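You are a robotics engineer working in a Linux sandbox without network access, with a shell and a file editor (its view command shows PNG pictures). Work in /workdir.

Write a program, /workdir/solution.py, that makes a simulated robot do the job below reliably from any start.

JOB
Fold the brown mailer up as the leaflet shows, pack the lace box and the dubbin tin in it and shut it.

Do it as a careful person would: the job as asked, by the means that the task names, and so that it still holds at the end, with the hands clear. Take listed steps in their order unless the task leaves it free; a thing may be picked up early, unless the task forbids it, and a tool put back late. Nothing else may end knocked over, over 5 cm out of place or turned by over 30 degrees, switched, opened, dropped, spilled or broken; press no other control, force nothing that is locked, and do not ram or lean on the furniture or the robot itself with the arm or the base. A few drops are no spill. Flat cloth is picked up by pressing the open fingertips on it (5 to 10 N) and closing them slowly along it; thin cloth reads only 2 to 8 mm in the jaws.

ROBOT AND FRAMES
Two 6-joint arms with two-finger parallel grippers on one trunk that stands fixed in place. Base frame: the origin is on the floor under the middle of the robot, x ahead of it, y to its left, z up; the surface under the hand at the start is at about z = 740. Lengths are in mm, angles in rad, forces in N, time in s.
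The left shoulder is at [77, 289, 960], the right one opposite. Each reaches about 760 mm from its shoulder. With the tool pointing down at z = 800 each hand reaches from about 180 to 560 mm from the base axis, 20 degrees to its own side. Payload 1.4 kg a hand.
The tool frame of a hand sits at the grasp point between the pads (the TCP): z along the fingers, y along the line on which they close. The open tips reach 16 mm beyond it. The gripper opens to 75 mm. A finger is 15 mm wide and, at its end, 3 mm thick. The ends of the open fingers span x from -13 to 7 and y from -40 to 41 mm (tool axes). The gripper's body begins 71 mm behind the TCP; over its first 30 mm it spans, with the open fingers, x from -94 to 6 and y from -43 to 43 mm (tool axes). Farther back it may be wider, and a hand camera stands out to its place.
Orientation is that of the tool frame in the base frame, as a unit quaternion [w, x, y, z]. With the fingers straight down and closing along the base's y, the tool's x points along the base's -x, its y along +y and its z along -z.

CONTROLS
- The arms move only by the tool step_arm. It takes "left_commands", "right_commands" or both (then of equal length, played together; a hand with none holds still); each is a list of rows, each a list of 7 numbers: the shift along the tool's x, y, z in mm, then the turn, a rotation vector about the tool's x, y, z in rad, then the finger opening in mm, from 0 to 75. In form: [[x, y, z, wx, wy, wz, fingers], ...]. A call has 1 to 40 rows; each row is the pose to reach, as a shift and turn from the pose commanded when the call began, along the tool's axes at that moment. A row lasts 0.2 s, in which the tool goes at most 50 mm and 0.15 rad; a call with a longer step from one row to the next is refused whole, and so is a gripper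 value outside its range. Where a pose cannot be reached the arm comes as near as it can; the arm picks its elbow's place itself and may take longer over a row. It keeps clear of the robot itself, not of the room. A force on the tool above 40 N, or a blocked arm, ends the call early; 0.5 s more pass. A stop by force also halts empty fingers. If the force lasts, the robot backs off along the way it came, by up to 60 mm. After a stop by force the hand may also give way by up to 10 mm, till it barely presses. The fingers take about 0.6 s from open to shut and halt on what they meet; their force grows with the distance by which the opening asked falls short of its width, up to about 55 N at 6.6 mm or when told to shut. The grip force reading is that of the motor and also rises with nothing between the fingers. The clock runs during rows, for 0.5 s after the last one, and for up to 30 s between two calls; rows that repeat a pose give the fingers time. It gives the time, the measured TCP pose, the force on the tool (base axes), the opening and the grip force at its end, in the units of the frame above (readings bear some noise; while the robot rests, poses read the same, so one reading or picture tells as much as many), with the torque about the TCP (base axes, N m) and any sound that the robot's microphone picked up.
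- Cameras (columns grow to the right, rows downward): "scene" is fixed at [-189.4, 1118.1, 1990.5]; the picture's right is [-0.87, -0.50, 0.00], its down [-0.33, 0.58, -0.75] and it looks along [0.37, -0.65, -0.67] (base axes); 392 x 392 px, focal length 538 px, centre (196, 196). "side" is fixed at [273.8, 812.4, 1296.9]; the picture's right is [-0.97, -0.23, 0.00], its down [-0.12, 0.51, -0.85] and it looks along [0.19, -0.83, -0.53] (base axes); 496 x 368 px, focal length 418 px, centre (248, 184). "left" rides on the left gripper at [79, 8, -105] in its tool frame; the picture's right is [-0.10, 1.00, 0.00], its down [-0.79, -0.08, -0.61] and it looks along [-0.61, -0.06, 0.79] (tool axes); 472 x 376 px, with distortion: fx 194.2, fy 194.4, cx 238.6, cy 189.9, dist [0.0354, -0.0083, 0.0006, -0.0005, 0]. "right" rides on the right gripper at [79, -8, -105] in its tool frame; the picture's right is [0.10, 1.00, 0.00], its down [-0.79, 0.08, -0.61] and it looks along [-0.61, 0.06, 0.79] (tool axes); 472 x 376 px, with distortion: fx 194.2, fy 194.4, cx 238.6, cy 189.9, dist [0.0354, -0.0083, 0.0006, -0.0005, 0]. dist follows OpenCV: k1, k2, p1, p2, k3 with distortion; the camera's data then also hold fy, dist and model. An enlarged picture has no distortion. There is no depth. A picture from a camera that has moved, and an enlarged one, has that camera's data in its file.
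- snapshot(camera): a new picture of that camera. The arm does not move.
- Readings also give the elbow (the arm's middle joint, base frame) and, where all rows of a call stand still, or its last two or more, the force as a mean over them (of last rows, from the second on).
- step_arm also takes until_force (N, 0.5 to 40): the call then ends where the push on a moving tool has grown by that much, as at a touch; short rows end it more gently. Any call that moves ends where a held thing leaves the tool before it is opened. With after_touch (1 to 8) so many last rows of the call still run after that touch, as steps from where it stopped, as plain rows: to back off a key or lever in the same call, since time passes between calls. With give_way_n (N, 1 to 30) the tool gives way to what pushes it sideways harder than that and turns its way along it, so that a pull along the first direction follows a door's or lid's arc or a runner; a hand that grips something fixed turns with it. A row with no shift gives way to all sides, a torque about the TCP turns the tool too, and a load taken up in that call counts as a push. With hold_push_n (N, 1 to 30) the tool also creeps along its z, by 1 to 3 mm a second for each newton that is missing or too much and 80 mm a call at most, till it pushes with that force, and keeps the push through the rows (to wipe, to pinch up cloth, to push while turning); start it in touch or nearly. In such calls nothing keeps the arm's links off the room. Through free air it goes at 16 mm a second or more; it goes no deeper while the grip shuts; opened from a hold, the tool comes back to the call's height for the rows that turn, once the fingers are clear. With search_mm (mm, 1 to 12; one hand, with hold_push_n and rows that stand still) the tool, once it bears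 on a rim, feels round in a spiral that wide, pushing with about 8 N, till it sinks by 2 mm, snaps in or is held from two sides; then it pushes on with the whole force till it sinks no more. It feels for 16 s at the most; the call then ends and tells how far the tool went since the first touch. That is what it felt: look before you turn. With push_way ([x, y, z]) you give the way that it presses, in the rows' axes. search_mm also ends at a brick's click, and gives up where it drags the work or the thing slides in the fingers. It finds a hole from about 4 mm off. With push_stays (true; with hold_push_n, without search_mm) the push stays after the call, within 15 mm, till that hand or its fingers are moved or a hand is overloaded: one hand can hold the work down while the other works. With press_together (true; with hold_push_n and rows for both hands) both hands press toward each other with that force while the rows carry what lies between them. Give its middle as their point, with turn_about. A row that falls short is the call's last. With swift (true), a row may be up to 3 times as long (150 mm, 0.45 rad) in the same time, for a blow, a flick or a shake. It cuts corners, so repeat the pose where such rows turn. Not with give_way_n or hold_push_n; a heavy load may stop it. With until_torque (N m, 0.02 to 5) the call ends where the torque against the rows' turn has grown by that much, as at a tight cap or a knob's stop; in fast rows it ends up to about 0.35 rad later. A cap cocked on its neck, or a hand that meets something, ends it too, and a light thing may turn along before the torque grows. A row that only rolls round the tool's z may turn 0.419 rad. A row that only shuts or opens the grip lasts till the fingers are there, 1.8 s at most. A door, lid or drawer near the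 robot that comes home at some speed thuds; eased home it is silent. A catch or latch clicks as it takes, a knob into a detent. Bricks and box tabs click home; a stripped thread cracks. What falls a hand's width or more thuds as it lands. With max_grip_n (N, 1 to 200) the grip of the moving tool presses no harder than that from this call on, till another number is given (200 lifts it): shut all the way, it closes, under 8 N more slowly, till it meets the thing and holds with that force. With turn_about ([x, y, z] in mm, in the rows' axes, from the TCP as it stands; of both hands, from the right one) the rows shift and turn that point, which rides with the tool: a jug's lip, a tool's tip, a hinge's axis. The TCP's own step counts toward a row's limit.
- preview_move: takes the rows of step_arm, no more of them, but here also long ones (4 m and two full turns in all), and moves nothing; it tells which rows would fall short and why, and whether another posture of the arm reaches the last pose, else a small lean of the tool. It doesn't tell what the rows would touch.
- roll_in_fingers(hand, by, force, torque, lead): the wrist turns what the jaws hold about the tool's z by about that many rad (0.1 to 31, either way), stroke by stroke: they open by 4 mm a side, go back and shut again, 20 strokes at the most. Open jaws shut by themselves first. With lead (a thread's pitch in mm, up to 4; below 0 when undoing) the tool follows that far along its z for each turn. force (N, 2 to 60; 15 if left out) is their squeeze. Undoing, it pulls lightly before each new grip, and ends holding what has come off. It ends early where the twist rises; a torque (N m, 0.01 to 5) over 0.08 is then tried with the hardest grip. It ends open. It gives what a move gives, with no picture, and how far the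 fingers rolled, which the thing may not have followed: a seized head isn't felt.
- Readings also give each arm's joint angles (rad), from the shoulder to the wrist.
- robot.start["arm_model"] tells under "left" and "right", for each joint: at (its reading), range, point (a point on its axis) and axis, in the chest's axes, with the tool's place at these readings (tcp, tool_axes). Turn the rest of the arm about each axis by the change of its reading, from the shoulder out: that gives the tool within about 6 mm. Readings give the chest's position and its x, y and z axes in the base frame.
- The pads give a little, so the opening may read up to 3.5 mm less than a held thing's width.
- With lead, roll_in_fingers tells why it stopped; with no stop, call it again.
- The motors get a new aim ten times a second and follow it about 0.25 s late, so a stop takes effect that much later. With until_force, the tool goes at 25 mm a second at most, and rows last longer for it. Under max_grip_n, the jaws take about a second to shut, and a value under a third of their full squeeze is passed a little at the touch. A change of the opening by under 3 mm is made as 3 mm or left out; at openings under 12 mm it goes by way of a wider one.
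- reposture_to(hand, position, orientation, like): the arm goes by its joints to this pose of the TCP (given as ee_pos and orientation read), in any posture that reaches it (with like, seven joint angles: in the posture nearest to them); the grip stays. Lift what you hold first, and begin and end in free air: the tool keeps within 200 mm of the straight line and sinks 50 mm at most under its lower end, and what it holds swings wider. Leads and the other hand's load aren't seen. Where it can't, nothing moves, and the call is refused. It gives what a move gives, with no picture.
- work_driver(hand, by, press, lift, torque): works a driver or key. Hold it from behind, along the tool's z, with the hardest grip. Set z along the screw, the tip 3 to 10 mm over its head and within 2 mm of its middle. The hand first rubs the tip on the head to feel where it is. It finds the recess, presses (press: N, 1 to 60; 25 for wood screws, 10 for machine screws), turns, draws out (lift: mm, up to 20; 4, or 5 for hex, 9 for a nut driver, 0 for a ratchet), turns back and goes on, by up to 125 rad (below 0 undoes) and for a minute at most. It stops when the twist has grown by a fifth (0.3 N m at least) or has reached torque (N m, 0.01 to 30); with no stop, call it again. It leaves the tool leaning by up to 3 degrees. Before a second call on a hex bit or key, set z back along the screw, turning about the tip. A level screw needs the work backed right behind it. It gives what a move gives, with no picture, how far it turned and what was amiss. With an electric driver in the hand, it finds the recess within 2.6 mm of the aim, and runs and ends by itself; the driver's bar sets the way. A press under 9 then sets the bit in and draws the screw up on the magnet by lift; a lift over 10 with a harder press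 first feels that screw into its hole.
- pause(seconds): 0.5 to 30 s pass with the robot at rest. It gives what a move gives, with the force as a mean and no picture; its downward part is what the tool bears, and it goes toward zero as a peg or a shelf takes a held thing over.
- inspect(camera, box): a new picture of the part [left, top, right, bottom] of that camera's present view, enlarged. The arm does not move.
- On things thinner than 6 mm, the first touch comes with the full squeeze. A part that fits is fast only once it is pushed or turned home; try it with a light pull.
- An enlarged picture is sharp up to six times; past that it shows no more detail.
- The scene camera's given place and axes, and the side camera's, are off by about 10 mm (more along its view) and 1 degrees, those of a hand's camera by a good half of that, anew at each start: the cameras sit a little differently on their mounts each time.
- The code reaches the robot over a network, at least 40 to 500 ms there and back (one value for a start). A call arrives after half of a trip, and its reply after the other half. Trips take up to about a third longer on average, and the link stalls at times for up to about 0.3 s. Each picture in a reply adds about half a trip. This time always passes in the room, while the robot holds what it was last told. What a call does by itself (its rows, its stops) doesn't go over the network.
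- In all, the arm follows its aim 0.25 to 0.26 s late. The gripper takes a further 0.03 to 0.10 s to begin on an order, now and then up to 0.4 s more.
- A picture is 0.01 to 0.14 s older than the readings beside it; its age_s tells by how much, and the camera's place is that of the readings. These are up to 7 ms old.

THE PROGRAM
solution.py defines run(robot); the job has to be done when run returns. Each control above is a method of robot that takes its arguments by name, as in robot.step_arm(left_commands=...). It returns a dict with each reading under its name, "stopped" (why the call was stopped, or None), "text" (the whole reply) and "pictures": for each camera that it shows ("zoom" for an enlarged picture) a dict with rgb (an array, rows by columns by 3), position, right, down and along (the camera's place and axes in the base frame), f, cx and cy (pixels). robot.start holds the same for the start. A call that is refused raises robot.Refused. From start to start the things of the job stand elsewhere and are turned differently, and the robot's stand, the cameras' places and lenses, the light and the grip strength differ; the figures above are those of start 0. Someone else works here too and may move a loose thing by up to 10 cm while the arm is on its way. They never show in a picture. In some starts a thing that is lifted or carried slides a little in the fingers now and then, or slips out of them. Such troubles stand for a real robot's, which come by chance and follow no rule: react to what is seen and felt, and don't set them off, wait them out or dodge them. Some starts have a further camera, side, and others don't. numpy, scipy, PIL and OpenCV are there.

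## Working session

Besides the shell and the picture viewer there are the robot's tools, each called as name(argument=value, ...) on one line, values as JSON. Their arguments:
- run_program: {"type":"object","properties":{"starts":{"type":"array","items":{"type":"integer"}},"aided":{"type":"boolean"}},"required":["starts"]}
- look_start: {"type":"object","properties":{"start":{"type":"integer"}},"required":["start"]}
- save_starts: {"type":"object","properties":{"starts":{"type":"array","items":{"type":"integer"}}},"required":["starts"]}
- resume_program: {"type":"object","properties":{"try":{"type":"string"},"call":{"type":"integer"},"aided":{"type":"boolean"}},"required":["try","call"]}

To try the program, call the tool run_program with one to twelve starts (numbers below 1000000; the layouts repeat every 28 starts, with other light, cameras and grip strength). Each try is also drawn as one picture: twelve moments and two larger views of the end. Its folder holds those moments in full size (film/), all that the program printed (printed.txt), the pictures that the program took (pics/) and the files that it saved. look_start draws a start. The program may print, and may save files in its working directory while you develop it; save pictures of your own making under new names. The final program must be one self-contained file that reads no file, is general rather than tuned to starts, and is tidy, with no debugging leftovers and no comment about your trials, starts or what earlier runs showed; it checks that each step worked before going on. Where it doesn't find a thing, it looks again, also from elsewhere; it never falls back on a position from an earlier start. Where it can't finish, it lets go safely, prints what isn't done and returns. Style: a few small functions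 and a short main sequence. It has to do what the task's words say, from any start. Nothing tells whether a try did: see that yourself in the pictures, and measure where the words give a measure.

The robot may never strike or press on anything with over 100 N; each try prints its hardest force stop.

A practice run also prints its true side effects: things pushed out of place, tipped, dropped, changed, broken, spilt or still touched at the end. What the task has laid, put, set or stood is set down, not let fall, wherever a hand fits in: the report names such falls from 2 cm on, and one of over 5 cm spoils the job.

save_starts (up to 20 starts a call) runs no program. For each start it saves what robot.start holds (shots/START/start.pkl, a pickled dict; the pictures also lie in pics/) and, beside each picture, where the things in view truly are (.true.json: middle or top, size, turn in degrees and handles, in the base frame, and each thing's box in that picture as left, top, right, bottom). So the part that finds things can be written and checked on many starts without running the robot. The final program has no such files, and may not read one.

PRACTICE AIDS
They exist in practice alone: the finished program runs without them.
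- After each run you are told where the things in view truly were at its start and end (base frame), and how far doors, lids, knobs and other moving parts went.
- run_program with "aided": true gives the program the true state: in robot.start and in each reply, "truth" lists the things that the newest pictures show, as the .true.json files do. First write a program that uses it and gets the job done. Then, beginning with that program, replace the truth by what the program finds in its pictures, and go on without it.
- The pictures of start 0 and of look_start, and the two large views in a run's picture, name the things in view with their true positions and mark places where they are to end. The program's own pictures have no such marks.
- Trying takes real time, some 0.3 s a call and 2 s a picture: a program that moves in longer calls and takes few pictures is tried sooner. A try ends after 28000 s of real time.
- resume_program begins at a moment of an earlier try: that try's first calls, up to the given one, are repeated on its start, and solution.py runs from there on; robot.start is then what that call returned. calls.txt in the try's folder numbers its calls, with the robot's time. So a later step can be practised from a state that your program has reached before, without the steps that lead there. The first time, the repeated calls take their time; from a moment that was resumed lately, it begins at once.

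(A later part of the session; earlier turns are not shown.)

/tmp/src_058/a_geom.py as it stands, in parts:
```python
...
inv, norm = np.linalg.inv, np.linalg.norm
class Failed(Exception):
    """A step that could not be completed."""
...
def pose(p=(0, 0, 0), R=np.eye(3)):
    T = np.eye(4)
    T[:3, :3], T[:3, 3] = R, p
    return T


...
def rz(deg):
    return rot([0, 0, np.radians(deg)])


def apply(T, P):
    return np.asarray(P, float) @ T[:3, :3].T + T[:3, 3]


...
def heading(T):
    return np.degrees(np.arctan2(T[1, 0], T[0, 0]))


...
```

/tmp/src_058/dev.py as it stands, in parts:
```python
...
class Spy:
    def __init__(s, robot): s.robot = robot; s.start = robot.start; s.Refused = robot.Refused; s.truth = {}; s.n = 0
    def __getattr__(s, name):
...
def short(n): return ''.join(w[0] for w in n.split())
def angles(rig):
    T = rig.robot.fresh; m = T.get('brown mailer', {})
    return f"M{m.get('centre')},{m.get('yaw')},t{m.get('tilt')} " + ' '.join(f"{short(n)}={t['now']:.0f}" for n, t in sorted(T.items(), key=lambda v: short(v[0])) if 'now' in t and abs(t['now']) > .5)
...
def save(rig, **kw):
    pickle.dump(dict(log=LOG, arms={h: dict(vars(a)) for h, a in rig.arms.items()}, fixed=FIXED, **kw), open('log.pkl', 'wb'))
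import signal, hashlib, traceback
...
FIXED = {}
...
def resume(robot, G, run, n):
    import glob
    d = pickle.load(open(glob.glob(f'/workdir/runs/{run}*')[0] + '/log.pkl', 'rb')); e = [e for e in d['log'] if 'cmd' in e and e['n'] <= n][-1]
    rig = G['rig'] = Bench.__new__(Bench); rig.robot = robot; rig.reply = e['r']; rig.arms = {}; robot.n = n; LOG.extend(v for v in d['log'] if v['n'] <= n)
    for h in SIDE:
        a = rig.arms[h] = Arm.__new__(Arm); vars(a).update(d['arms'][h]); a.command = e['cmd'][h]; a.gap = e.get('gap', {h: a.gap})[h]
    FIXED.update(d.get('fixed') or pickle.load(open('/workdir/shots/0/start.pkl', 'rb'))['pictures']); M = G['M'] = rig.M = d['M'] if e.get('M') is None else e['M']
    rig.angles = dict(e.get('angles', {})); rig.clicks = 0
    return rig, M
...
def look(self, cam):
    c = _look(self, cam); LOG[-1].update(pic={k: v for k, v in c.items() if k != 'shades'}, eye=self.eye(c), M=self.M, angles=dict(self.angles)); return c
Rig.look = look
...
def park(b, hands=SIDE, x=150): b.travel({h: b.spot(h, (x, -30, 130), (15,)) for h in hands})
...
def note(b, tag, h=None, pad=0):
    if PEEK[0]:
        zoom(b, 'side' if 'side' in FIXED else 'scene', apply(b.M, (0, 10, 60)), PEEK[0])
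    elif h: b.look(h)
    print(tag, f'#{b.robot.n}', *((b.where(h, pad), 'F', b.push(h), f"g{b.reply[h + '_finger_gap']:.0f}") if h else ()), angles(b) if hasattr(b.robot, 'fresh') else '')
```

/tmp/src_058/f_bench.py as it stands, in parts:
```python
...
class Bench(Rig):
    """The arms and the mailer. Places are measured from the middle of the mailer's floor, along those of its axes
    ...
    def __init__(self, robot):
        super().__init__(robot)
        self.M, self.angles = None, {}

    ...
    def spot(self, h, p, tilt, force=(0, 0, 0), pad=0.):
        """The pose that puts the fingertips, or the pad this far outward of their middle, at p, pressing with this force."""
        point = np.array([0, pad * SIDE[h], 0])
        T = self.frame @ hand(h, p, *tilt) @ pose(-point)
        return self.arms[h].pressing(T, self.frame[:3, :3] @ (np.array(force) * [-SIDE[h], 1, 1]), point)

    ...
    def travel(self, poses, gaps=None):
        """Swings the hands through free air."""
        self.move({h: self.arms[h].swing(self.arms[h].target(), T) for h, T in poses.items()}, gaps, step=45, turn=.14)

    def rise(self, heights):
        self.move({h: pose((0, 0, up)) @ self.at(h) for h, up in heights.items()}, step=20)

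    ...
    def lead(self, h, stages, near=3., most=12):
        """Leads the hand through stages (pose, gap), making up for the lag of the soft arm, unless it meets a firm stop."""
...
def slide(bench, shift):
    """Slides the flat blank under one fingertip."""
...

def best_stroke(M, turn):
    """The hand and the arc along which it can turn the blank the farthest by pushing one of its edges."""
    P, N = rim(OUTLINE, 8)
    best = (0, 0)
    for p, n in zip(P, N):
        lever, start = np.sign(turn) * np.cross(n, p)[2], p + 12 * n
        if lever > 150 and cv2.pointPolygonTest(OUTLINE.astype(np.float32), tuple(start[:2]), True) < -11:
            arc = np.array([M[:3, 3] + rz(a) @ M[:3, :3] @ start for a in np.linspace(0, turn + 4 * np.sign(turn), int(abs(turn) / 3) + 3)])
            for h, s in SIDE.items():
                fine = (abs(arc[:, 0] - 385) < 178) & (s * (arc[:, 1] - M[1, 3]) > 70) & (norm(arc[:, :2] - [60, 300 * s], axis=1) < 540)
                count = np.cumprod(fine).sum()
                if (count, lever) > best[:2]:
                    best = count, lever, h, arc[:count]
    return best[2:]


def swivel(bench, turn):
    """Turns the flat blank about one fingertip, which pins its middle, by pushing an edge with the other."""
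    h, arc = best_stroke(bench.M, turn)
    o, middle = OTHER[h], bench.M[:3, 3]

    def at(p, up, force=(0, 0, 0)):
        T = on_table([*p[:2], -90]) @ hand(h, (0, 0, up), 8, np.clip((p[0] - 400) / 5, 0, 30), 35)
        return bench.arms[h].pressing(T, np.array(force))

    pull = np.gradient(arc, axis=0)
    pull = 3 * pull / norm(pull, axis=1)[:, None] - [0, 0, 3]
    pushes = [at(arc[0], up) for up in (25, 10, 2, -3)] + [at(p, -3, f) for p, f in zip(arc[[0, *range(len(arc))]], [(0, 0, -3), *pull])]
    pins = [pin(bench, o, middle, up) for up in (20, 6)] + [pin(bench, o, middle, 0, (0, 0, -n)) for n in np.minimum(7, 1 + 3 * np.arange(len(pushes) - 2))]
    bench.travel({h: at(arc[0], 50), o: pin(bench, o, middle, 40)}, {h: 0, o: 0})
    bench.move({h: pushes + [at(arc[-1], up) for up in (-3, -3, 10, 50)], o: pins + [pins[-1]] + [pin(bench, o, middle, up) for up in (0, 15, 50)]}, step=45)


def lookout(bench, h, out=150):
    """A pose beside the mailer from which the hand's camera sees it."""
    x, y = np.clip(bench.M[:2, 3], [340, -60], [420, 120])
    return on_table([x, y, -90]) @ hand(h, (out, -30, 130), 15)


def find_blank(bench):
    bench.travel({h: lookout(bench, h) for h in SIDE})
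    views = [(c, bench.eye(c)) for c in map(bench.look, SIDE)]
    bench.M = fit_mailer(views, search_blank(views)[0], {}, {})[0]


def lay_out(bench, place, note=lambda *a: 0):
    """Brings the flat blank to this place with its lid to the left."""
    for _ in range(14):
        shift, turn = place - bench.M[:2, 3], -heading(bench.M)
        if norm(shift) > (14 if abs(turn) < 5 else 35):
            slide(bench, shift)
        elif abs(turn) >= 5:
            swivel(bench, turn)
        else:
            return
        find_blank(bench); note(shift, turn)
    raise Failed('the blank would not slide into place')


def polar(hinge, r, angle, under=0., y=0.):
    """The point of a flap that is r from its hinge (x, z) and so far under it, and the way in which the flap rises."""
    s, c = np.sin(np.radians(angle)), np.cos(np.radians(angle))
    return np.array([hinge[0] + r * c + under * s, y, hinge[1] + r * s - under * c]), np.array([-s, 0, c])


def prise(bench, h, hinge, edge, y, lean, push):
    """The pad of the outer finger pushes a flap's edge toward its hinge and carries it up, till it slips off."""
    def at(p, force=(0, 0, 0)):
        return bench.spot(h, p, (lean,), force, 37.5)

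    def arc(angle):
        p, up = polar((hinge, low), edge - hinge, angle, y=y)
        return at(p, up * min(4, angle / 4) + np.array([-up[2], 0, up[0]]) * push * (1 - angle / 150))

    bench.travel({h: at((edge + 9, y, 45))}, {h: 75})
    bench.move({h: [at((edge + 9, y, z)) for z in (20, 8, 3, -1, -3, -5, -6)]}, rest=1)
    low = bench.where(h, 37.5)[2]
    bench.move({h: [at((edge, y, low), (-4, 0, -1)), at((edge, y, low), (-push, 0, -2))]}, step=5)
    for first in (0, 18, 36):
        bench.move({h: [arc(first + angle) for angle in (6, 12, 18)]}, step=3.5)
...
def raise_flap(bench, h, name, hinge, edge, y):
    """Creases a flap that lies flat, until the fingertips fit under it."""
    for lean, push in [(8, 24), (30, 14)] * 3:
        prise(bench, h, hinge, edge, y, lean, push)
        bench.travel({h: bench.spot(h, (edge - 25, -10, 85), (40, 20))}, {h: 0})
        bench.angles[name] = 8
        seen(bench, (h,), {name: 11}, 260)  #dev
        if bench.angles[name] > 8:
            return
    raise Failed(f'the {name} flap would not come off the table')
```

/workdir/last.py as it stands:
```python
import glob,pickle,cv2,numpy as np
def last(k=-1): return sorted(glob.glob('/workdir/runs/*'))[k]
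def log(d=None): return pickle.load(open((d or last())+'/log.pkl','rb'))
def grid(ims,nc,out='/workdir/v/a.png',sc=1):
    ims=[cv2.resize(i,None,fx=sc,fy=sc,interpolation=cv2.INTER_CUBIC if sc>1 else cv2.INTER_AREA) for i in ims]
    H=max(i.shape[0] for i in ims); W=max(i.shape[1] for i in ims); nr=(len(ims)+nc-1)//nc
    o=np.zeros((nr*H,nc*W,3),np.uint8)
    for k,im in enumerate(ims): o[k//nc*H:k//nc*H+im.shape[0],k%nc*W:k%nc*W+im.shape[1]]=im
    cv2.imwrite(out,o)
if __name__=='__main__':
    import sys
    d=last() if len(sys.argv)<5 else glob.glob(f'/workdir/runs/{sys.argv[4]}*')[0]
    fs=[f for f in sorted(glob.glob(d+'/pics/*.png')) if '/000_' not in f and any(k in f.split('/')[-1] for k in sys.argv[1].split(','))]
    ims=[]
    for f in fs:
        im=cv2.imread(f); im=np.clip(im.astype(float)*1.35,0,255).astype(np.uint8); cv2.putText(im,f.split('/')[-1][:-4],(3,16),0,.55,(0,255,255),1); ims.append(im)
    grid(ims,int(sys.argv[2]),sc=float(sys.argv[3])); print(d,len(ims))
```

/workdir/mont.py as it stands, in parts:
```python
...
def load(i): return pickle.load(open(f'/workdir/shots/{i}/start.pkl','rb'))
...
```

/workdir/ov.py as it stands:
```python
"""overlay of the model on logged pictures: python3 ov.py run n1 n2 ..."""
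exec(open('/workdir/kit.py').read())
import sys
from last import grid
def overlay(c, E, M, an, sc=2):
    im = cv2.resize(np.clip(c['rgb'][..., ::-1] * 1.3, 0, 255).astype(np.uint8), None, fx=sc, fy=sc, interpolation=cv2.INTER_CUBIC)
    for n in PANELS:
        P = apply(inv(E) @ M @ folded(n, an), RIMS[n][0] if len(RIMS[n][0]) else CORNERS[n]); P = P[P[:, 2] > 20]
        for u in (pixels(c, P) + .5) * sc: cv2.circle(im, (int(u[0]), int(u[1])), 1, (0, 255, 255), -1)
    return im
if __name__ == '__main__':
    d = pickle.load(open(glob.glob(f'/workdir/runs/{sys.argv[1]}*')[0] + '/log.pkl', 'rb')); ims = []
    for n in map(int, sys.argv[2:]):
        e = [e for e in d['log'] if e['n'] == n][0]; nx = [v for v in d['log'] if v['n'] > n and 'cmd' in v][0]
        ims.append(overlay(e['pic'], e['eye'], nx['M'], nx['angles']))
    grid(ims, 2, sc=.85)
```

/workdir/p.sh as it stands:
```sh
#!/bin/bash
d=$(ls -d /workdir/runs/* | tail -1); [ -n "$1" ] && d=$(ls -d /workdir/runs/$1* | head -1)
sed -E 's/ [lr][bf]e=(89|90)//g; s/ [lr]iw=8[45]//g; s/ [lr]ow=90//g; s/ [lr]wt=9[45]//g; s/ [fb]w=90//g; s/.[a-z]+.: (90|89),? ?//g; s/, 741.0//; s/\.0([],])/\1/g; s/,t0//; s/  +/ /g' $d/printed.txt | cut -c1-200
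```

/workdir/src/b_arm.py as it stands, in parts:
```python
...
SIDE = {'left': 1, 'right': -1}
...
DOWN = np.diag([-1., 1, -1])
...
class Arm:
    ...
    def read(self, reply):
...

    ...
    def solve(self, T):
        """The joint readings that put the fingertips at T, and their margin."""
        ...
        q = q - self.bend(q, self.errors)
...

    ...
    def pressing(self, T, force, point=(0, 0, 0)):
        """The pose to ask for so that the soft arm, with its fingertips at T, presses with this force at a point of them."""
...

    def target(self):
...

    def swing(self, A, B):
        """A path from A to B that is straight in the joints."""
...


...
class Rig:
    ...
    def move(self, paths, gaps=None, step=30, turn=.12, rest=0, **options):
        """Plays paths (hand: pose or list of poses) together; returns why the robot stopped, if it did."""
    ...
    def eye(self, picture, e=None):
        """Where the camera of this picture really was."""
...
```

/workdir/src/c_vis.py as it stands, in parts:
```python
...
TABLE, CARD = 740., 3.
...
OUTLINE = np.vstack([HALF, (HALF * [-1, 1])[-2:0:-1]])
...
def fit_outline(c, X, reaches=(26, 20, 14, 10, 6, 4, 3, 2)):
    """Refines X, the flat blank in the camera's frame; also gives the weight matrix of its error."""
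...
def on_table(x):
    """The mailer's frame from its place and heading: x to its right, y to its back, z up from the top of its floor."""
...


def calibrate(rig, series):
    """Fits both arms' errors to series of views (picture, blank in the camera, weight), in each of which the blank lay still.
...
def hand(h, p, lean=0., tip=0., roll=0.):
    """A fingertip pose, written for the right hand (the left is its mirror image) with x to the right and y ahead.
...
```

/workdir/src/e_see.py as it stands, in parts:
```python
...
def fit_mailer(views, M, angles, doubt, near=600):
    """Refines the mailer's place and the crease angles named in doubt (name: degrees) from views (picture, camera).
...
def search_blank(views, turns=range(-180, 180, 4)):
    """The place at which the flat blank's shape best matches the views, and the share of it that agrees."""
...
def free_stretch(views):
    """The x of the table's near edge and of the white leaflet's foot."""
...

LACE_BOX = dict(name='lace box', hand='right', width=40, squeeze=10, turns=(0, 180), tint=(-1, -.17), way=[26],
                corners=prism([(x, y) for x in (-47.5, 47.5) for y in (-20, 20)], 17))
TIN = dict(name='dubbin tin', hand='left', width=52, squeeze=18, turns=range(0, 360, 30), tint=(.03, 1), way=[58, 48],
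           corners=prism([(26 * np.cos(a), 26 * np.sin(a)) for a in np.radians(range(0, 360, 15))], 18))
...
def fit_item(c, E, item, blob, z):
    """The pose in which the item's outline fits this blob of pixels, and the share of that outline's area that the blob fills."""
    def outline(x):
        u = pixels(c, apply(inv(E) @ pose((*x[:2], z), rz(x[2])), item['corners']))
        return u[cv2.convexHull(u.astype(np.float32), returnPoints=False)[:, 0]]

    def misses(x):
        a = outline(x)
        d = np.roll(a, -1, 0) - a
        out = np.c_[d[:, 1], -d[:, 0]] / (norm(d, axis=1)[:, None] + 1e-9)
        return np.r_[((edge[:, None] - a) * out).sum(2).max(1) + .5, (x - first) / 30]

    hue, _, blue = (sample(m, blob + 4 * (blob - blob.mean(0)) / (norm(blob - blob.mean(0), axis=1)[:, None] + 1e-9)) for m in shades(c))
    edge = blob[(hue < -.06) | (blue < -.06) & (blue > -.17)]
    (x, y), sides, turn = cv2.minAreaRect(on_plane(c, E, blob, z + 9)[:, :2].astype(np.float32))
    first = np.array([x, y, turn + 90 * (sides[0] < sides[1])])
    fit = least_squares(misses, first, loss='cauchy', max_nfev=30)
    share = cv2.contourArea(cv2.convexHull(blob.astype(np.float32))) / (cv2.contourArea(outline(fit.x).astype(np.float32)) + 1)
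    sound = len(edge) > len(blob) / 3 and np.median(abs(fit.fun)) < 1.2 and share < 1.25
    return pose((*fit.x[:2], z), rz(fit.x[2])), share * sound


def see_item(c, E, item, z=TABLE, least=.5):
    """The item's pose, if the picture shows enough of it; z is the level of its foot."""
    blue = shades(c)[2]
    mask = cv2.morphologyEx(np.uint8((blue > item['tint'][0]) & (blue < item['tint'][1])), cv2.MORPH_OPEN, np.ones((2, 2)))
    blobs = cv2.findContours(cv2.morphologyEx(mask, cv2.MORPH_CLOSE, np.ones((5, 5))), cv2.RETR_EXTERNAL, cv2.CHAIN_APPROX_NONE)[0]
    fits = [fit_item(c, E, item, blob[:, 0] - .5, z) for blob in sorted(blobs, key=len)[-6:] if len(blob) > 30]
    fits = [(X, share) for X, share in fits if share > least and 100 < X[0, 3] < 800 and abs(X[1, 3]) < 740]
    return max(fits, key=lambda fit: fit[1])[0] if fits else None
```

```bash
cd /workdir; python3 - <<'E'
def sub(f,a,b):
    s=open(f).read(); assert a in s,(f,a); open(f,'w').write(s.replace(a,b,1))
sub('src/e_see.py',"mask = cv2.morphologyEx(np.uint8((blue > item['tint'][0]) & (blue < item['tint'][1])), cv2.MORPH_OPEN, np.ones((2, 2)))","mask = cv2.medianBlur(np.uint8((blue > item['tint'][0]) & (blue < item['tint'][1])), 3)")
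sub('src/e_see.py',"blob[:, 0] - .5, z)","blob[:, 0] * 1., z)")
sub('src/e_see.py',"return pose((*fit.x[:2], z), rz(fit.x[2])), share * sound","return pose((*fit.x[:2], z), rz(0 if item is TIN else fit.x[2])), share * sound")
sub('src/e_see.py',"way=[26],","waits=(360, -455), way=[26],")
sub('src/e_see.py',"way=[58, 48],","waits=(380, 455), way=[58, 48],")
sub('src/f_bench.py',"self.M, self.angles = None, {}","self.M, self.angles, self.series, self.near, self.far = on_table([400, 50, 0]), {}, [], None, None")
s=open('src/f_bench.py').read()
a=s.index('def find_blank'); b=s.index('def polar')
s=s[:a]+'''def find_blank(bench):
    """Finds the flat blank with the hands' cameras; failing that, from farther off and with the scene camera too."""
    for out, cameras in ((150, SIDE), (280, [*SIDE, 'scene'])):
        bench.travel({h: lookout(bench, h, out) for h in SIDE})
        views = [(c, bench.eye(c)) for c in map(bench.look, cameras)]
        M, share = search_blank(views)
        print(f'   blank {share:.2f}', M[:2, 3], heading(M))  #dev
        if share > .45:
            bench.M = fit_mailer(views[:2], M, {}, {})[0] if bench.series else M
            return
    raise Failed('the flat mailer is not to be seen')


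VIEWS = [((110, -40, 130), 0, 0, 0), ((60, 10, 90), 35, 0, 0), ((30, -30, 90), 45, 0, 70), ((60, -20, 110), 10, 25, 100),
         ((40, -60, 100), 0, 35, 40), ((90, 0, 80), 20, -15, 20), ((110, 20, 90), 20, 0, -50), ((20, 0, 70), 25, -5, 40)]


def aside(h):
    return pose((320, SIDE[h] * 380, 920), DOWN)


def sight_blank(bench, h):
    """Views of the flat blank from several sides."""
    arm, views = bench.arms[h], []
    middle = on_table([*np.clip(bench.M[:2, 3], [370, -60], [430, 110]), -90])
    for T in (middle @ hand(h, *view) for view in VIEWS):
        if arm.solve(T)[1] > .08:
            bench.move({h: arm.swing(arm.target(), T)}, step=40, rest=2)
            c = bench.look(h)
            E = bench.eye(c)
            M = search_blank([(c, E)], heading(bench.M) + np.arange(-8, 9, 4))[0]
            fit = (M is not None and fit_outline(c, inv(E) @ M)) or fit_outline(c, inv(E) @ bench.M)
            views += [(c, *fit)] if fit else []
    bench.travel({h: aside(h)})
    return views


def take_bearings(bench):
    """Calibrates the arms and their cameras on the flat blank, and sees how much room the table has."""
    for _ in range(3):
        bench.travel({h: aside(h) for h in SIDE}, {h: 75 for h in SIDE})
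        left, right = sight_blank(bench, 'left'), sight_blank(bench, 'right')
        if min(len(left), len(right)) >= 3:
            M, misses = calibrate(bench, bench.series + [left + right])
            print('   bearings', len(left), len(right), M[:2, 3], heading(M), misses)  #dev
            if np.mean(misses < 2.5) > .75:
                bench.series.append([view for view, miss in zip(left + right, misses) if miss < 2.5])
                bench.M = M if misses.max() < 2.5 else calibrate(bench, bench.series)[0]
                bench.near, bench.far = free_stretch([(c, bench.eye(c)) for views in bench.series for c, _, _ in views])
                return
        find_blank(bench)
    raise Failed('the cameras could not be calibrated on the flat mailer')


def lay_out(bench):
    """Brings the flat blank between the hands with its lid to the left, keeping it off the leaflet."""
    for _ in range(16):
        turn = -heading(bench.M)
        extent = max((OUTLINE @ rz(a)[0, :2]).max() for a in np.linspace(-turn, 0, 20))
        shift = [min(370, bench.far - 22 - extent), -40] - bench.M[:2, 3]
        note(bench, f'lay {shift} {turn:.0f}')  #dev
        if norm(shift) > (14 if abs(turn) < 5 else 35) or shift[0] < -18:
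            slide(bench, shift)
        elif abs(turn) >= 5:
            swivel(bench, turn)
        else:
            return
        find_blank(bench)
    raise Failed('the flat mailer would not slide into place')


'''+s[b:]
s=s.replace("def best_stroke(M, turn):","def best_stroke(M, turn, near, far):").replace("fine = (abs(arc[:, 0] - 385) < 178) & (s *","fine = (arc[:, 0] > max(207, near + 12)) & (arc[:, 0] < min(563, far - 60))\n                fine &= (s *").replace("best_stroke(bench.M, turn)","best_stroke(bench.M, turn, bench.near, bench.far)")
s=s.replace("seen(bench, (h,), {name: 11}, 260)  #dev","bench.measure((h,), {name: 11}, 260)")
open('src/f_bench.py','w').write(s)
E
cat > src/i_pack.py <<'E'
# ---------------------------------------------------------------- packing

HULL = np.array([(x, s * y, z) for x, y, z in ((6, 62, -68), (-94, 43, -95), (120, 25, -140), (-114, 30, -150)) for s in (-1, 1)])
SEARCH = [((330, -20, 190), 0, 20), ((300, 70, 180), 0, 45), ((470, -70, 190), 0, 5), ((170, 0, 230), 0, 25)]


def above(T, up):
    return pose((0, 0, up)) @ T


def find_item(bench, item):
    """Looks for the item from one place after another."""
    h = item['hand']
    for view in SEARCH:
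        bench.travel({h: on_table([400, 0, -90]) @ hand(h, *view)}, {h: 75})
        c = bench.look(h)
        X = see_item(c, bench.eye(c), item)
        if X is not None:
            return X
    raise Failed(f'the {item["name"]} is not to be seen')


def grasp_pose(bench, item, X):
    """The easiest upright grasp of the item that keeps the hand off the robot's platform, if there is one."""
    def ease(T):
        P, (q, margin) = apply(T, HULL), arm.solve(T)
        return -1 if ((P[:, 0] < 165) & (P[:, 2] < 890)).any() else min(margin, arm.solve(above(T, 60))[1], .4) - .03 * abs(q[5])

    arm = bench.arms[item['hand']]
    T = max((X @ pose((0, 0, 4), rz(turn) @ DOWN) for turn in item['turns']), key=ease)
    return T if ease(T) > .06 else None


def draw_in(bench, item, X):
    """Slides an item that lies too near or too far for a grasp under one fingertip."""
    def at(p, up, force=(0, 0, 0)):
        x, y = p - (60, 300 * SIDE[h])
        tip = np.interp(np.hypot(x, y), (170, 330, 480, 620), (-18, 0, 18, 42))
        return bench.arms[h].pressing(on_table([*p, np.degrees(np.arctan2(y, x)) - 90]) @ hand(h, (0, 0, 16 + up), 0, tip, 20), np.array(force))

    h, start = item['hand'], X[:2, 3]
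    way = (item['waits'] - start) / norm(item['waits'] - start)
    line = start + np.outer(np.linspace(0, 140, 15), way)
    bench.travel({h: at(start, 45)}, {h: 0})
    bench.move({h: [at(start, up) for up in (20, 8, 2)] + [at(start, 0, (0, 0, -n)) for n in (2, 6)] +
                [at(p, 0, (*2 * way, -6)) for p in line] + [at(line[-1], up) for up in (0, 15, 50)]})


def holds(bench, item):
    return abs(bench.reply[item['hand'] + '_finger_gap'] - item['width']) < 7


def let_go(bench, item, up):
    h = item['hand']
    bench.move({}, {h: item['width'] + 14}, rest=3, max_grip_n=200)
    bench.move({h: [above(bench.arms[h].target(), z) for z in (20, up)]}, step=20)


def pick(bench, item, X):
    """Takes the item off the table, looking again from just above it."""
    h = item['hand']
    for _ in range(8):
        T = grasp_pose(bench, item, X)
        if T is None:
            draw_in(bench, item, X)
            X = find_item(bench, item)
            continue
        bench.travel({h: above(T, 55)}, {h: 75})
        c = bench.look(h)
        before, X = X, see_item(c, bench.eye(c), item)
        note(bench, f'pick {before[:2, 3]} {None if X is None else (X[:2, 3], round(heading(X)))} ' + things(bench))  #dev
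        X = find_item(bench, item) if X is None else X
        T = grasp_pose(bench, item, X)
        if T is None or norm((inv(T) @ bench.at(h))[:2, 3]) > 22 or abs(heading(inv(T) @ bench.at(h))) > 35:
            continue
        if bench.lead(h, [(above(T, 25), 75), (T, 75)], 2):
            bench.move({}, {h: 0}, rest=7, max_grip_n=item['squeeze'])
            if holds(bench, item):
                return bench.move({h: above(bench.arms[h].target(), 13)}, step=7)
            bench.move({}, {h: 75}, rest=3, max_grip_n=200)
        bench.rise({h: 55})
    raise Failed(f'the {item["name"]} could not be picked up')


def clear_away(bench, item):
    """Sets the item down to one side, unless it is out of the way already."""
    h, T = item['hand'], pose((*item['waits'], TABLE + 4), DOWN)
    for _ in range(4):
        X = find_item(bench, item)
        if abs(X[1, 3]) > 420:
            return
        pick(bench, item, X)
        if not bench.move({h: above(T, 13)}, step=20) and holds(bench, item):
            bench.move({h: above(T, -1)}, step=5, rest=1)
        let_go(bench, item, 60)
    raise Failed(f'the {item["name"]} could not be moved out of the way')


def bring_in(bench, item):
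    """Carries the held item over the side wall and lowers it to the floor, allowing for how it sits in the fingers."""
    def at(x, z):
        return bench.spot(h, (x, 1, z), (0, 0, 90)) @ pose(-seat), 0

    h, seat = item['hand'], np.zeros(3)
    if bench.move({h: [at(250, 13)[0], at(190, 85)[0]]}, step=20, rest=1) or not holds(bench, item):
        return
    c, T = bench.look(h), bench.at(h)
    X = see_item(c, bench.eye(c), item, T[2, 3] - 4, .3)
    seat = seat if X is None else np.clip(apply(inv(T), X[:3, 3]), -30, 30) * [1, 0, 0]
    note(bench, f'seat {seat} {X is None} ' + things(bench), h)  #dev
    if not bench.move({h: at(item['way'][0], 85)[0]}, step=20) and holds(bench, item):
        bench.lead(h, [at(item['way'][0], z) for z in (75, 26)] + [at(x, 6) for x in item['way']], 1.5, 8)
        bench.move({h: above(bench.arms[h].target(), -4)}, rest=1)


def pack(bench, item):
    h = item['hand']
    for _ in range(4):
        pick(bench, item, find_item(bench, item))
        bring_in(bench, item)
        let_go(bench, item, 110)
        c = bench.look(h)
        X = see_item(c, bench.eye(c), item, TABLE + CARD, .3)
        note(bench, f'packed {None if X is None else apply(inv(bench.M), X[:3, 3])} ' + things(bench))  #dev
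        if X is not None and (abs(apply(inv(bench.M), X[:3, 3])[:2]) < [80, 50]).all():
            return
    raise Failed(f'the {item["name"]} is not in the mailer')
E
python3 - <<'E'
s=open('/workdir/src/dev.py').read()
a=s.index("VIEWS = "); b=s.index("_look = ")
s=s[:a]+s[b:]
s=s.replace("FIXED.update(d.get('fixed')","rig.gains = d.get('gains') or {k: np.ones(3) for k in ('left', 'right', 'scene', 'side')}; rig.near, rig.far = d.get('room', (250, 740)); rig.series = [[]]\n    FIXED.update(d.get('fixed')")
s=s.replace("fixed=FIXED, **kw)","fixed=FIXED, gains=rig.gains, room=(rig.near, rig.far), **kw)")
s=s.replace("pic={k: v for k, v in c.items() if k != 'shades'}","pic={k: (np.clip(v, 0, 255).astype(np.uint8) if k == 'rgb' else v) for k, v in c.items() if k != 'shades'}")
s+='''
def things(b):
    T = b.robot.truth; m = T.get('brown mailer')
    if not m: return ''
    I = inv(on_table([*m['centre'][:2], m['yaw']]))
    return ' '.join(f"{n[:3]}{T[n]['centre']},{T[n]['yaw']},t{T[n]['tilt']} inM{apply(I, T[n]['centre'])}" for n in ('lace box', 'dubbin tin') if n in b.robot.fresh)
_measure = Bench.measure
def measure(self, hands, doubt=None, near=600):
    s = _measure(self, hands, doubt, near)
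    print(f'  seen #{self.robot.n}', self.M[:2, 3], f'{heading(self.M):.1f} s={s:.1f}', {short(k): round(self.angles[k]) for k in doubt or {}}, '| true', angles(self)); return s
Bench.measure = measure
def seen(rig, *a): return rig.measure(*a)
'''
s=s.replace("def angles(rig):\n    T = rig.robot.fresh;","def angles(rig):\n    T = getattr(rig.robot, 'fresh', {});").replace("s.truth = {}; s.n = 0","s.truth = {}; s.fresh = {}; s.n = 0")
open('/workdir/src/dev.py','w').write(s)
E
cat > src/x15.py <<'E'
def main(robot, G):
    b, M = resume(robot, G, '056', 471)
    clear_away(b, LACE_BOX); park(b, (R,), 200); clear_away(b, TIN); park(b, x=200)
    b.measure((R,)); pack(b, LACE_BOX); park(b, (R,), 200)
    b.measure((L,)); pack(b, TIN); park(b, (L,), 200)
E
./b.sh x15
```

```text
(no output)
```

resume_program(try="056_start0", call=471, aided=true)

```text
start 0: the program ran to its end; ended at 880 s after 130 calls; force stops 0; side effects: none; picture: runs/059_start0/film.png
truly, at the start (base frame, mm): brown mailer middle [411.0, -49.0, 741.0], turned -98.0 degrees; lace box middle [647.0, -268.0, 748.0], turned -96.0 degrees; brown mailer inside top [415.0, -50.0, 743.0], turned -98.0 degrees; dubbin tin middle [428.0, 370.0, 749.0], turned 167.0 degrees; brown mailer left front ear middle [340.0, 84.0, 741.0], turned to -0.0 degrees (shut 90.0, open 0.0); brown mailer left wall top middle [435.0, 114.0, 741.0], turned to 0.0 degrees (shut 90.0, open 0.0); brown mailer left outer wall middle [430.0, 80.0, 741.0], turned to -0.0 degrees (shut 90.0, open 0.0); brown mailer left inner wall middle [440.0, 148.0, 741.0], turned to 0.0 degrees (shut 90.0, open 0.0); brown mailer front wall middle [322.0, -36.0, 741.0], turned to 0.0 degrees (shut 90.0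, open 0.0); brown mailer left back ear middle [517.0, 58.0, 741.0], turned to 0.0 degrees (shut 90.0, open 0.0); brown mailer back wall middle [501.0, -62.0, 741.0], turned to -0.0 degrees (shut 90.0, open 0.0); brown mailer right front ear middle [305.0, -156.0, 741.0], turned to -0.0 degrees (shut 90.0, open 0.0); brown mailer right inner wall middle [382.0, -246.0, 741.0], turned to 0.0 degrees (shut 90.0, open 0.0); brown mailer left lid wing middle [605.0, 34.0, 741.0], turned to 0.0 degrees (shut 90.0, open 0.0); brown mailer right outer wall middle [392.0, -178.0, 741.0], turned to -0.0 degrees (shut 90.0, open 0.0); brown mailer right wall top middle [387.0, -212.0, 741.0], turned to 0.0 degrees (shut 90.0, open 0.0)
truly, at the end (base frame, mm): brown mailer middle [388.0, -19.0, 741.0], turned -91.0 degrees; lace box middle [386.0, -48.0, 751.0], turned -91.0 degrees; brown mailer inside top [392.0, -19.0, 743.0], turned -91.0 degrees; dubbin tin middle [385.0, 38.0, 752.0], turned 46.0 degrees; brown mailer right wall top middle [387.0, -114.0, 804.0], turned to 94.5 degrees (shut 90.0, open 0.0); brown mailer left wall top middle [390.0, 76.0, 804.0], turned to 94.6 degrees (shut 90.0, open 0.0); brown mailer right lid wing middle [456.0, -114.0, 866.0], turned to 73.8 degrees (shut 90.0, open 0.0); brown mailer left lid wing middle [458.0, 73.0, 866.0], turned to 74.5 degrees (shut 90.0, open 0.0); brown mailer right outer wall middle [387.0, -118.0, 773.0], turned to 89.6 degrees (shut 90.0, open 0.0); brown mailer right front ear middle [354.0, -114.0, 772.0], turned to 89.5 degrees (shut 90.0, open 0.0); brown mailer left outer wall middle [390.0, 79.0, 773.0], turned to 89.6 degrees (shut 90.0, open 0.0); brown mailer right inner wall middle [387.0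, -111.0, 773.0], turned to 84.8 degrees (shut 90.0, open 0.0); brown mailer left inner wall middle [389.0, 72.0, 773.0], turned to 84.7 degrees (shut 90.0, open 0.0); brown mailer right back ear middle [420.0, -115.0, 772.0], turned to 89.5 degrees (shut 90.0, open 0.0); brown mailer left back ear middle [423.0, 75.0, 772.0], turned to 89.5 degrees (shut 90.0, open 0.0); brown mailer front wall middle [329.0, -19.0, 773.0], turned to 90.3 degrees (shut 90.0, open 0.0)
truly, parts that move: brown mailer left front ear turns from 90 (shut) to 0 (open) degrees: -0 at the start, -0 to 89.5 on the way, 89.5 at the end; brown mailer left wall top turns from 90 (shut) to 0 (open) degrees: 0 at the start, 0 to 94.7 on the way, 94.6 at the end; brown mailer left outer wall turns from 90 (shut) to 0 (open) degrees: -0 at the start, -0 to 89.6 on the way, 89.6 at the end; brown mailer left inner wall turns from 90 (shut) to 0 (open) degrees: 0 at the start, 0 to 84.7 on the way, 84.7 at the end; brown mailer front wall turns from 90 (shut) to 0 (open) degrees: 0 at the start, 0 to 90.4 on the way, 90.3 at the end; brown mailer left back ear turns from 90 (shut) to 0 (open) degrees: 0 at the start, 0 to 89.5 on the way, 89.5 at the end; brown mailer back wall turns from 90 (shut) to 0 (open) degrees: -0 at the start, -0 to 89.5 on the way, 89.5 at the end; brown mailer right front ear turns from 90 (shut) to 0 (open) degrees: -0 at the start, -0 to 89.5 on the way, 89.5 at the end
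 tf=57
lead lag[-0.7 -0.8 -4.8] #564 [25.6  1.2  5.4] F [ 0.1 -0.8 -0. ] g39 M[387.0, -17.0, 741.0],-91.0,t0 bw=89 fw=90 l=-28 liw=85 llw=92 low=90 lwt=95 riw=85 rlw=92 row=90 rwt=94 tf=57
packed [26.   2.9  0. ] lac[384.0, -45.0, 751.0],-90.0,t0 inM[28.  -2.5  8. ] dub[393.0, 446.0, 749.0],167.0,t0 inM[-463.    -2.1    6. ] #568 M[387.0, -17.0, 741.0],-91.0,t0 bw=90 fw=90 l=-28 liw=85 llw=90 low=90 lwt=95 riw=85 rlw=92 row=90 rwt=94 tf=57
  seen #570 [385.2  -8.7] -89.2 s=1.0 {} | true M[388.0, -21.0, 741.0],-90.0,t0 fw=90 l=-28 lfe=90 liw=85 llw=90 low=90 lwt=95 rbe=90 riw=85 rlw=74 row=90 rwt=94
pick [381.7 458.6] (array([379.7, 455.3]), 0) lac[386.0, -49.0, 751.0],-90.0,t0 inM[28. -2.  8.] dub[393.0, 446.0, 749.0],167.0,t0 inM[-467.    5.    6.] #574 M[388.0, -21.0, 741.0],-90.0,t0 bw=90 fw=90 l=-28 lfe=90 liw=85 llw=90 lwt=95 riw=85 rlw=74 row=90 rwt=94 tf=57
lead lag[0. 0. 0.] #576 [464.5  -0.4  27. ] F [-0.1 -0.5 -0.6] g74 M[388.0, -21.0, 741.0],-90.0,t0 bw=90 fw=90 l=-28 lfe=90 liw=85 llw=90 lwt=95 riw=85 rlw=74 row=90 rwt=94 tf=57
lead lag[0. 0. 0.] #578 [464.3   0.8   2. ] F [ 0.2  0.5 -0.8] g74 M[388.0, -21.0, 741.0],-90.0,t0 bw=90 fw=90 l=-28 lfe=90 liw=85 llw=90 lwt=95 riw=85 rlw=74 row=90 rwt=94 tf=57
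seat [-3. -0.  0.] False lac[386.0, -49.0, 751.0],-90.0,t0 inM[28. -2.  8.] dub[386.0, 173.0, 831.0],46.0,t2 inM[-194.   -2.   88.] #583 [190.   -1.   82.4] F [-0.3  0.1  0.7] g50 M[388.0, -21.0, 741.0],-90.0,t0 bw=90 fw=90 l=-28 lfe=90 liw=85 llw=90 low=90 lwt=95 riw=85 rlw=74 row=90 rwt=94
lead lag[0. 0. 0.] #586 [60.6  0.3 75.7] F [ 0.1  0.2 -0.3] g50 M[389.0, -21.0, 741.0],-91.0,t0 bw=90 fw=90 l=-29 lfe=90 liw=85 llw=90 low=90 lwt=95 rlw=74 row=90 rwt=94 tf=57
lead lag[0. 0. 0.] #588 [60.1  0.9 27.1] F [-0.   0.2 -0.9] g50 M[389.0, -20.0, 741.0],-91.0,t0 bw=90 fw=90 l=-29 lfe=90 liw=85 llw=90 low=90 lwt=95 riw=85 rlw=74 row=90 rwt=94
lead lag[-2.2  4.1 -2.3] #592 [59.2  2.1  7.2] F [ 2.9 -1.3 -5. ] g50 M[389.0, -20.0, 741.0],-91.0,t0 bw=90 fw=90 l=-29 lfe=90 liw=85 llw=90 low=90 lwt=95 riw=85 rlw=74 row=90 rwt=94
lead lag[ 2.2 -5.3 -2.6] #596 [52.8 -0.4  6.3] F [-1.2  0.5 -3.1] g50 M[389.0, -20.0, 741.0],-91.0,t0 bw=90 fw=90 l=-29 lfe=90 liw=85 llw=90 low=90 lwt=95 riw=85 rlw=74 row=90 rwt=94
packed [-49.    0.3   0. ] lac[386.0, -48.0, 751.0],-91.0,t0 inM[28.  -1.5  8. ] dub[385.0, 38.0, 752.0],46.0,t0 inM[-57.9  -4.    9. ] #600 M[388.0, -20.0, 741.0],-91.0,t0 bw=90 fw=90 l=-29 lfe=90 liw=85 llw=90 low=90 lwt=95 rlw=74 row=90 rwt=94 tf=57
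```

```bash
cd /workdir; ./p.sh | grep -E "pick|seat|seen|STOP" | cut -c1-170; python3 - <<'E'
import pickle,glob
d=pickle.load(open('runs/059_start0/log.pkl','rb'))
print([(e['n'],e['pic'].get('hand')) for e in d['log'] if 'pic' in e and e['n']>530])
E
python3 ov.py 059 557 567 570 582 599 586
```

```text
pick [ 574.2 -321.3] (array([ 582.3, -317.7]), 82) lac[576, -329, 748],-99 inM[308.7 194.4 5. ] dub[428, 370, 749],167,t0 inM[-387.7 34.2 6. ] #495 M[387, -17],-91,t0 bw=
pick [ 483.5 -381.7] (array([ 489.7, -382.2]), 76) lac[483, -391, 748],-105 inM[372.3 102.5 5. ] dub[428, 370, 749],167,t0 inM[-387.7 34.2 6. ] #501 M[387, -17],-91,t0 bw
pick [418.1 381.4] (array([417.5, 382.6]), 0) lac[354, -462, 748],179 inM[445.5 -25.2 5. ] dub[428, 370, 749],167,t0 inM[-387.7 34.2 6. ] #525 M[387, -17],-91,t0 bw=89 l=
 seen #539 [385.1 -9.8] -89.4 s=1.0 {} | true M[387, -17],-91 l=-27 llw=93 rlw=92 tf=58
pick [ 355.9 -456.6] (array([ 359.4, -455.3]), 0) lac[354, -462, 748],179 inM[445.5 -25.2 5. ] dub[393, 446, 749],167,t0 inM[-463. -2.1 6. ] #543 M[387, -17],-91,t0 bw=89
seat [-0.8 -0. 0. ] False lac[384, -210, 832],-90,t2 inM[193. 0.4 89. ] dub[393, 446, 749],167 inM[-463. -2.1 6. ] #555 [191.1 0.2 82.8] F [-0.7 0.1 0.4] g39 M[387, -17],
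 seen #570 [385.2 -8.7] -89.2 s=1.0 {} | true M[388, -21],-90 l=-28 llw=90 rlw=74
pick [381.7 458.6] (array([379.7, 455.3]), 0) lac[386, -49, 751],-90 inM[28. -2. 8.] dub[393, 446, 749],167,t0 inM[-467. 5. 6.] #574 M[388, -21],-90,t0 l=-28 llw=90 rlw=7
seat [-3. -0. 0.] False lac[386, -49, 751],-90 inM[28. -2. 8.] dub[386, 173, 831],46,t2 inM[-194. -2. 88.] #583 [190. -1. 82.4] F [-0.3 0.1 0.7] g50 M[388, -21],-90,t0 l=
[(537, 'left'), (539, 'right'), (541, 'right'), (543, 'right'), (547, 'right'), (550, 'right'), (554, 'right'), (555, 'right'), (559, 'right'), (561, 'right'), (564, 'right'), (568, 'right'), (570, 'left'), (572, 'left'), (574, 'left'), (576, 'left'), (578, 'left'), (582, 'left'), (583, 'left'), (586, 'left'), (588, 'left'), (592, 'left'), (596, 'left'), (600, 'left')]Traceback (most recent call last):
  File "/workdir/ov.py", line 15, in <module>
    ims.append(overlay(e['pic'], e['eye'], nx['M'], nx['angles']))
                       ~^^^^^^^
KeyError: 'pic'
```

```bash
cd /workdir; sed -i "s/nx = \[v for v in d\['log'\] if v\['n'\] > n and 'cmd' in v\]\[0\]/nx = ([v for v in d['log'] if v['n'] > n and 'cmd' in v] + [e])[0]/; s/grid(ims, 2, sc=.85)/grid(ims, 2 if len(ims) < 5 else 3, sc=.85 if len(ims) < 5 else .62)/" ov.py; python3 ov.py 059 539 554 568 570 582 600
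```

```text
(no output)
```

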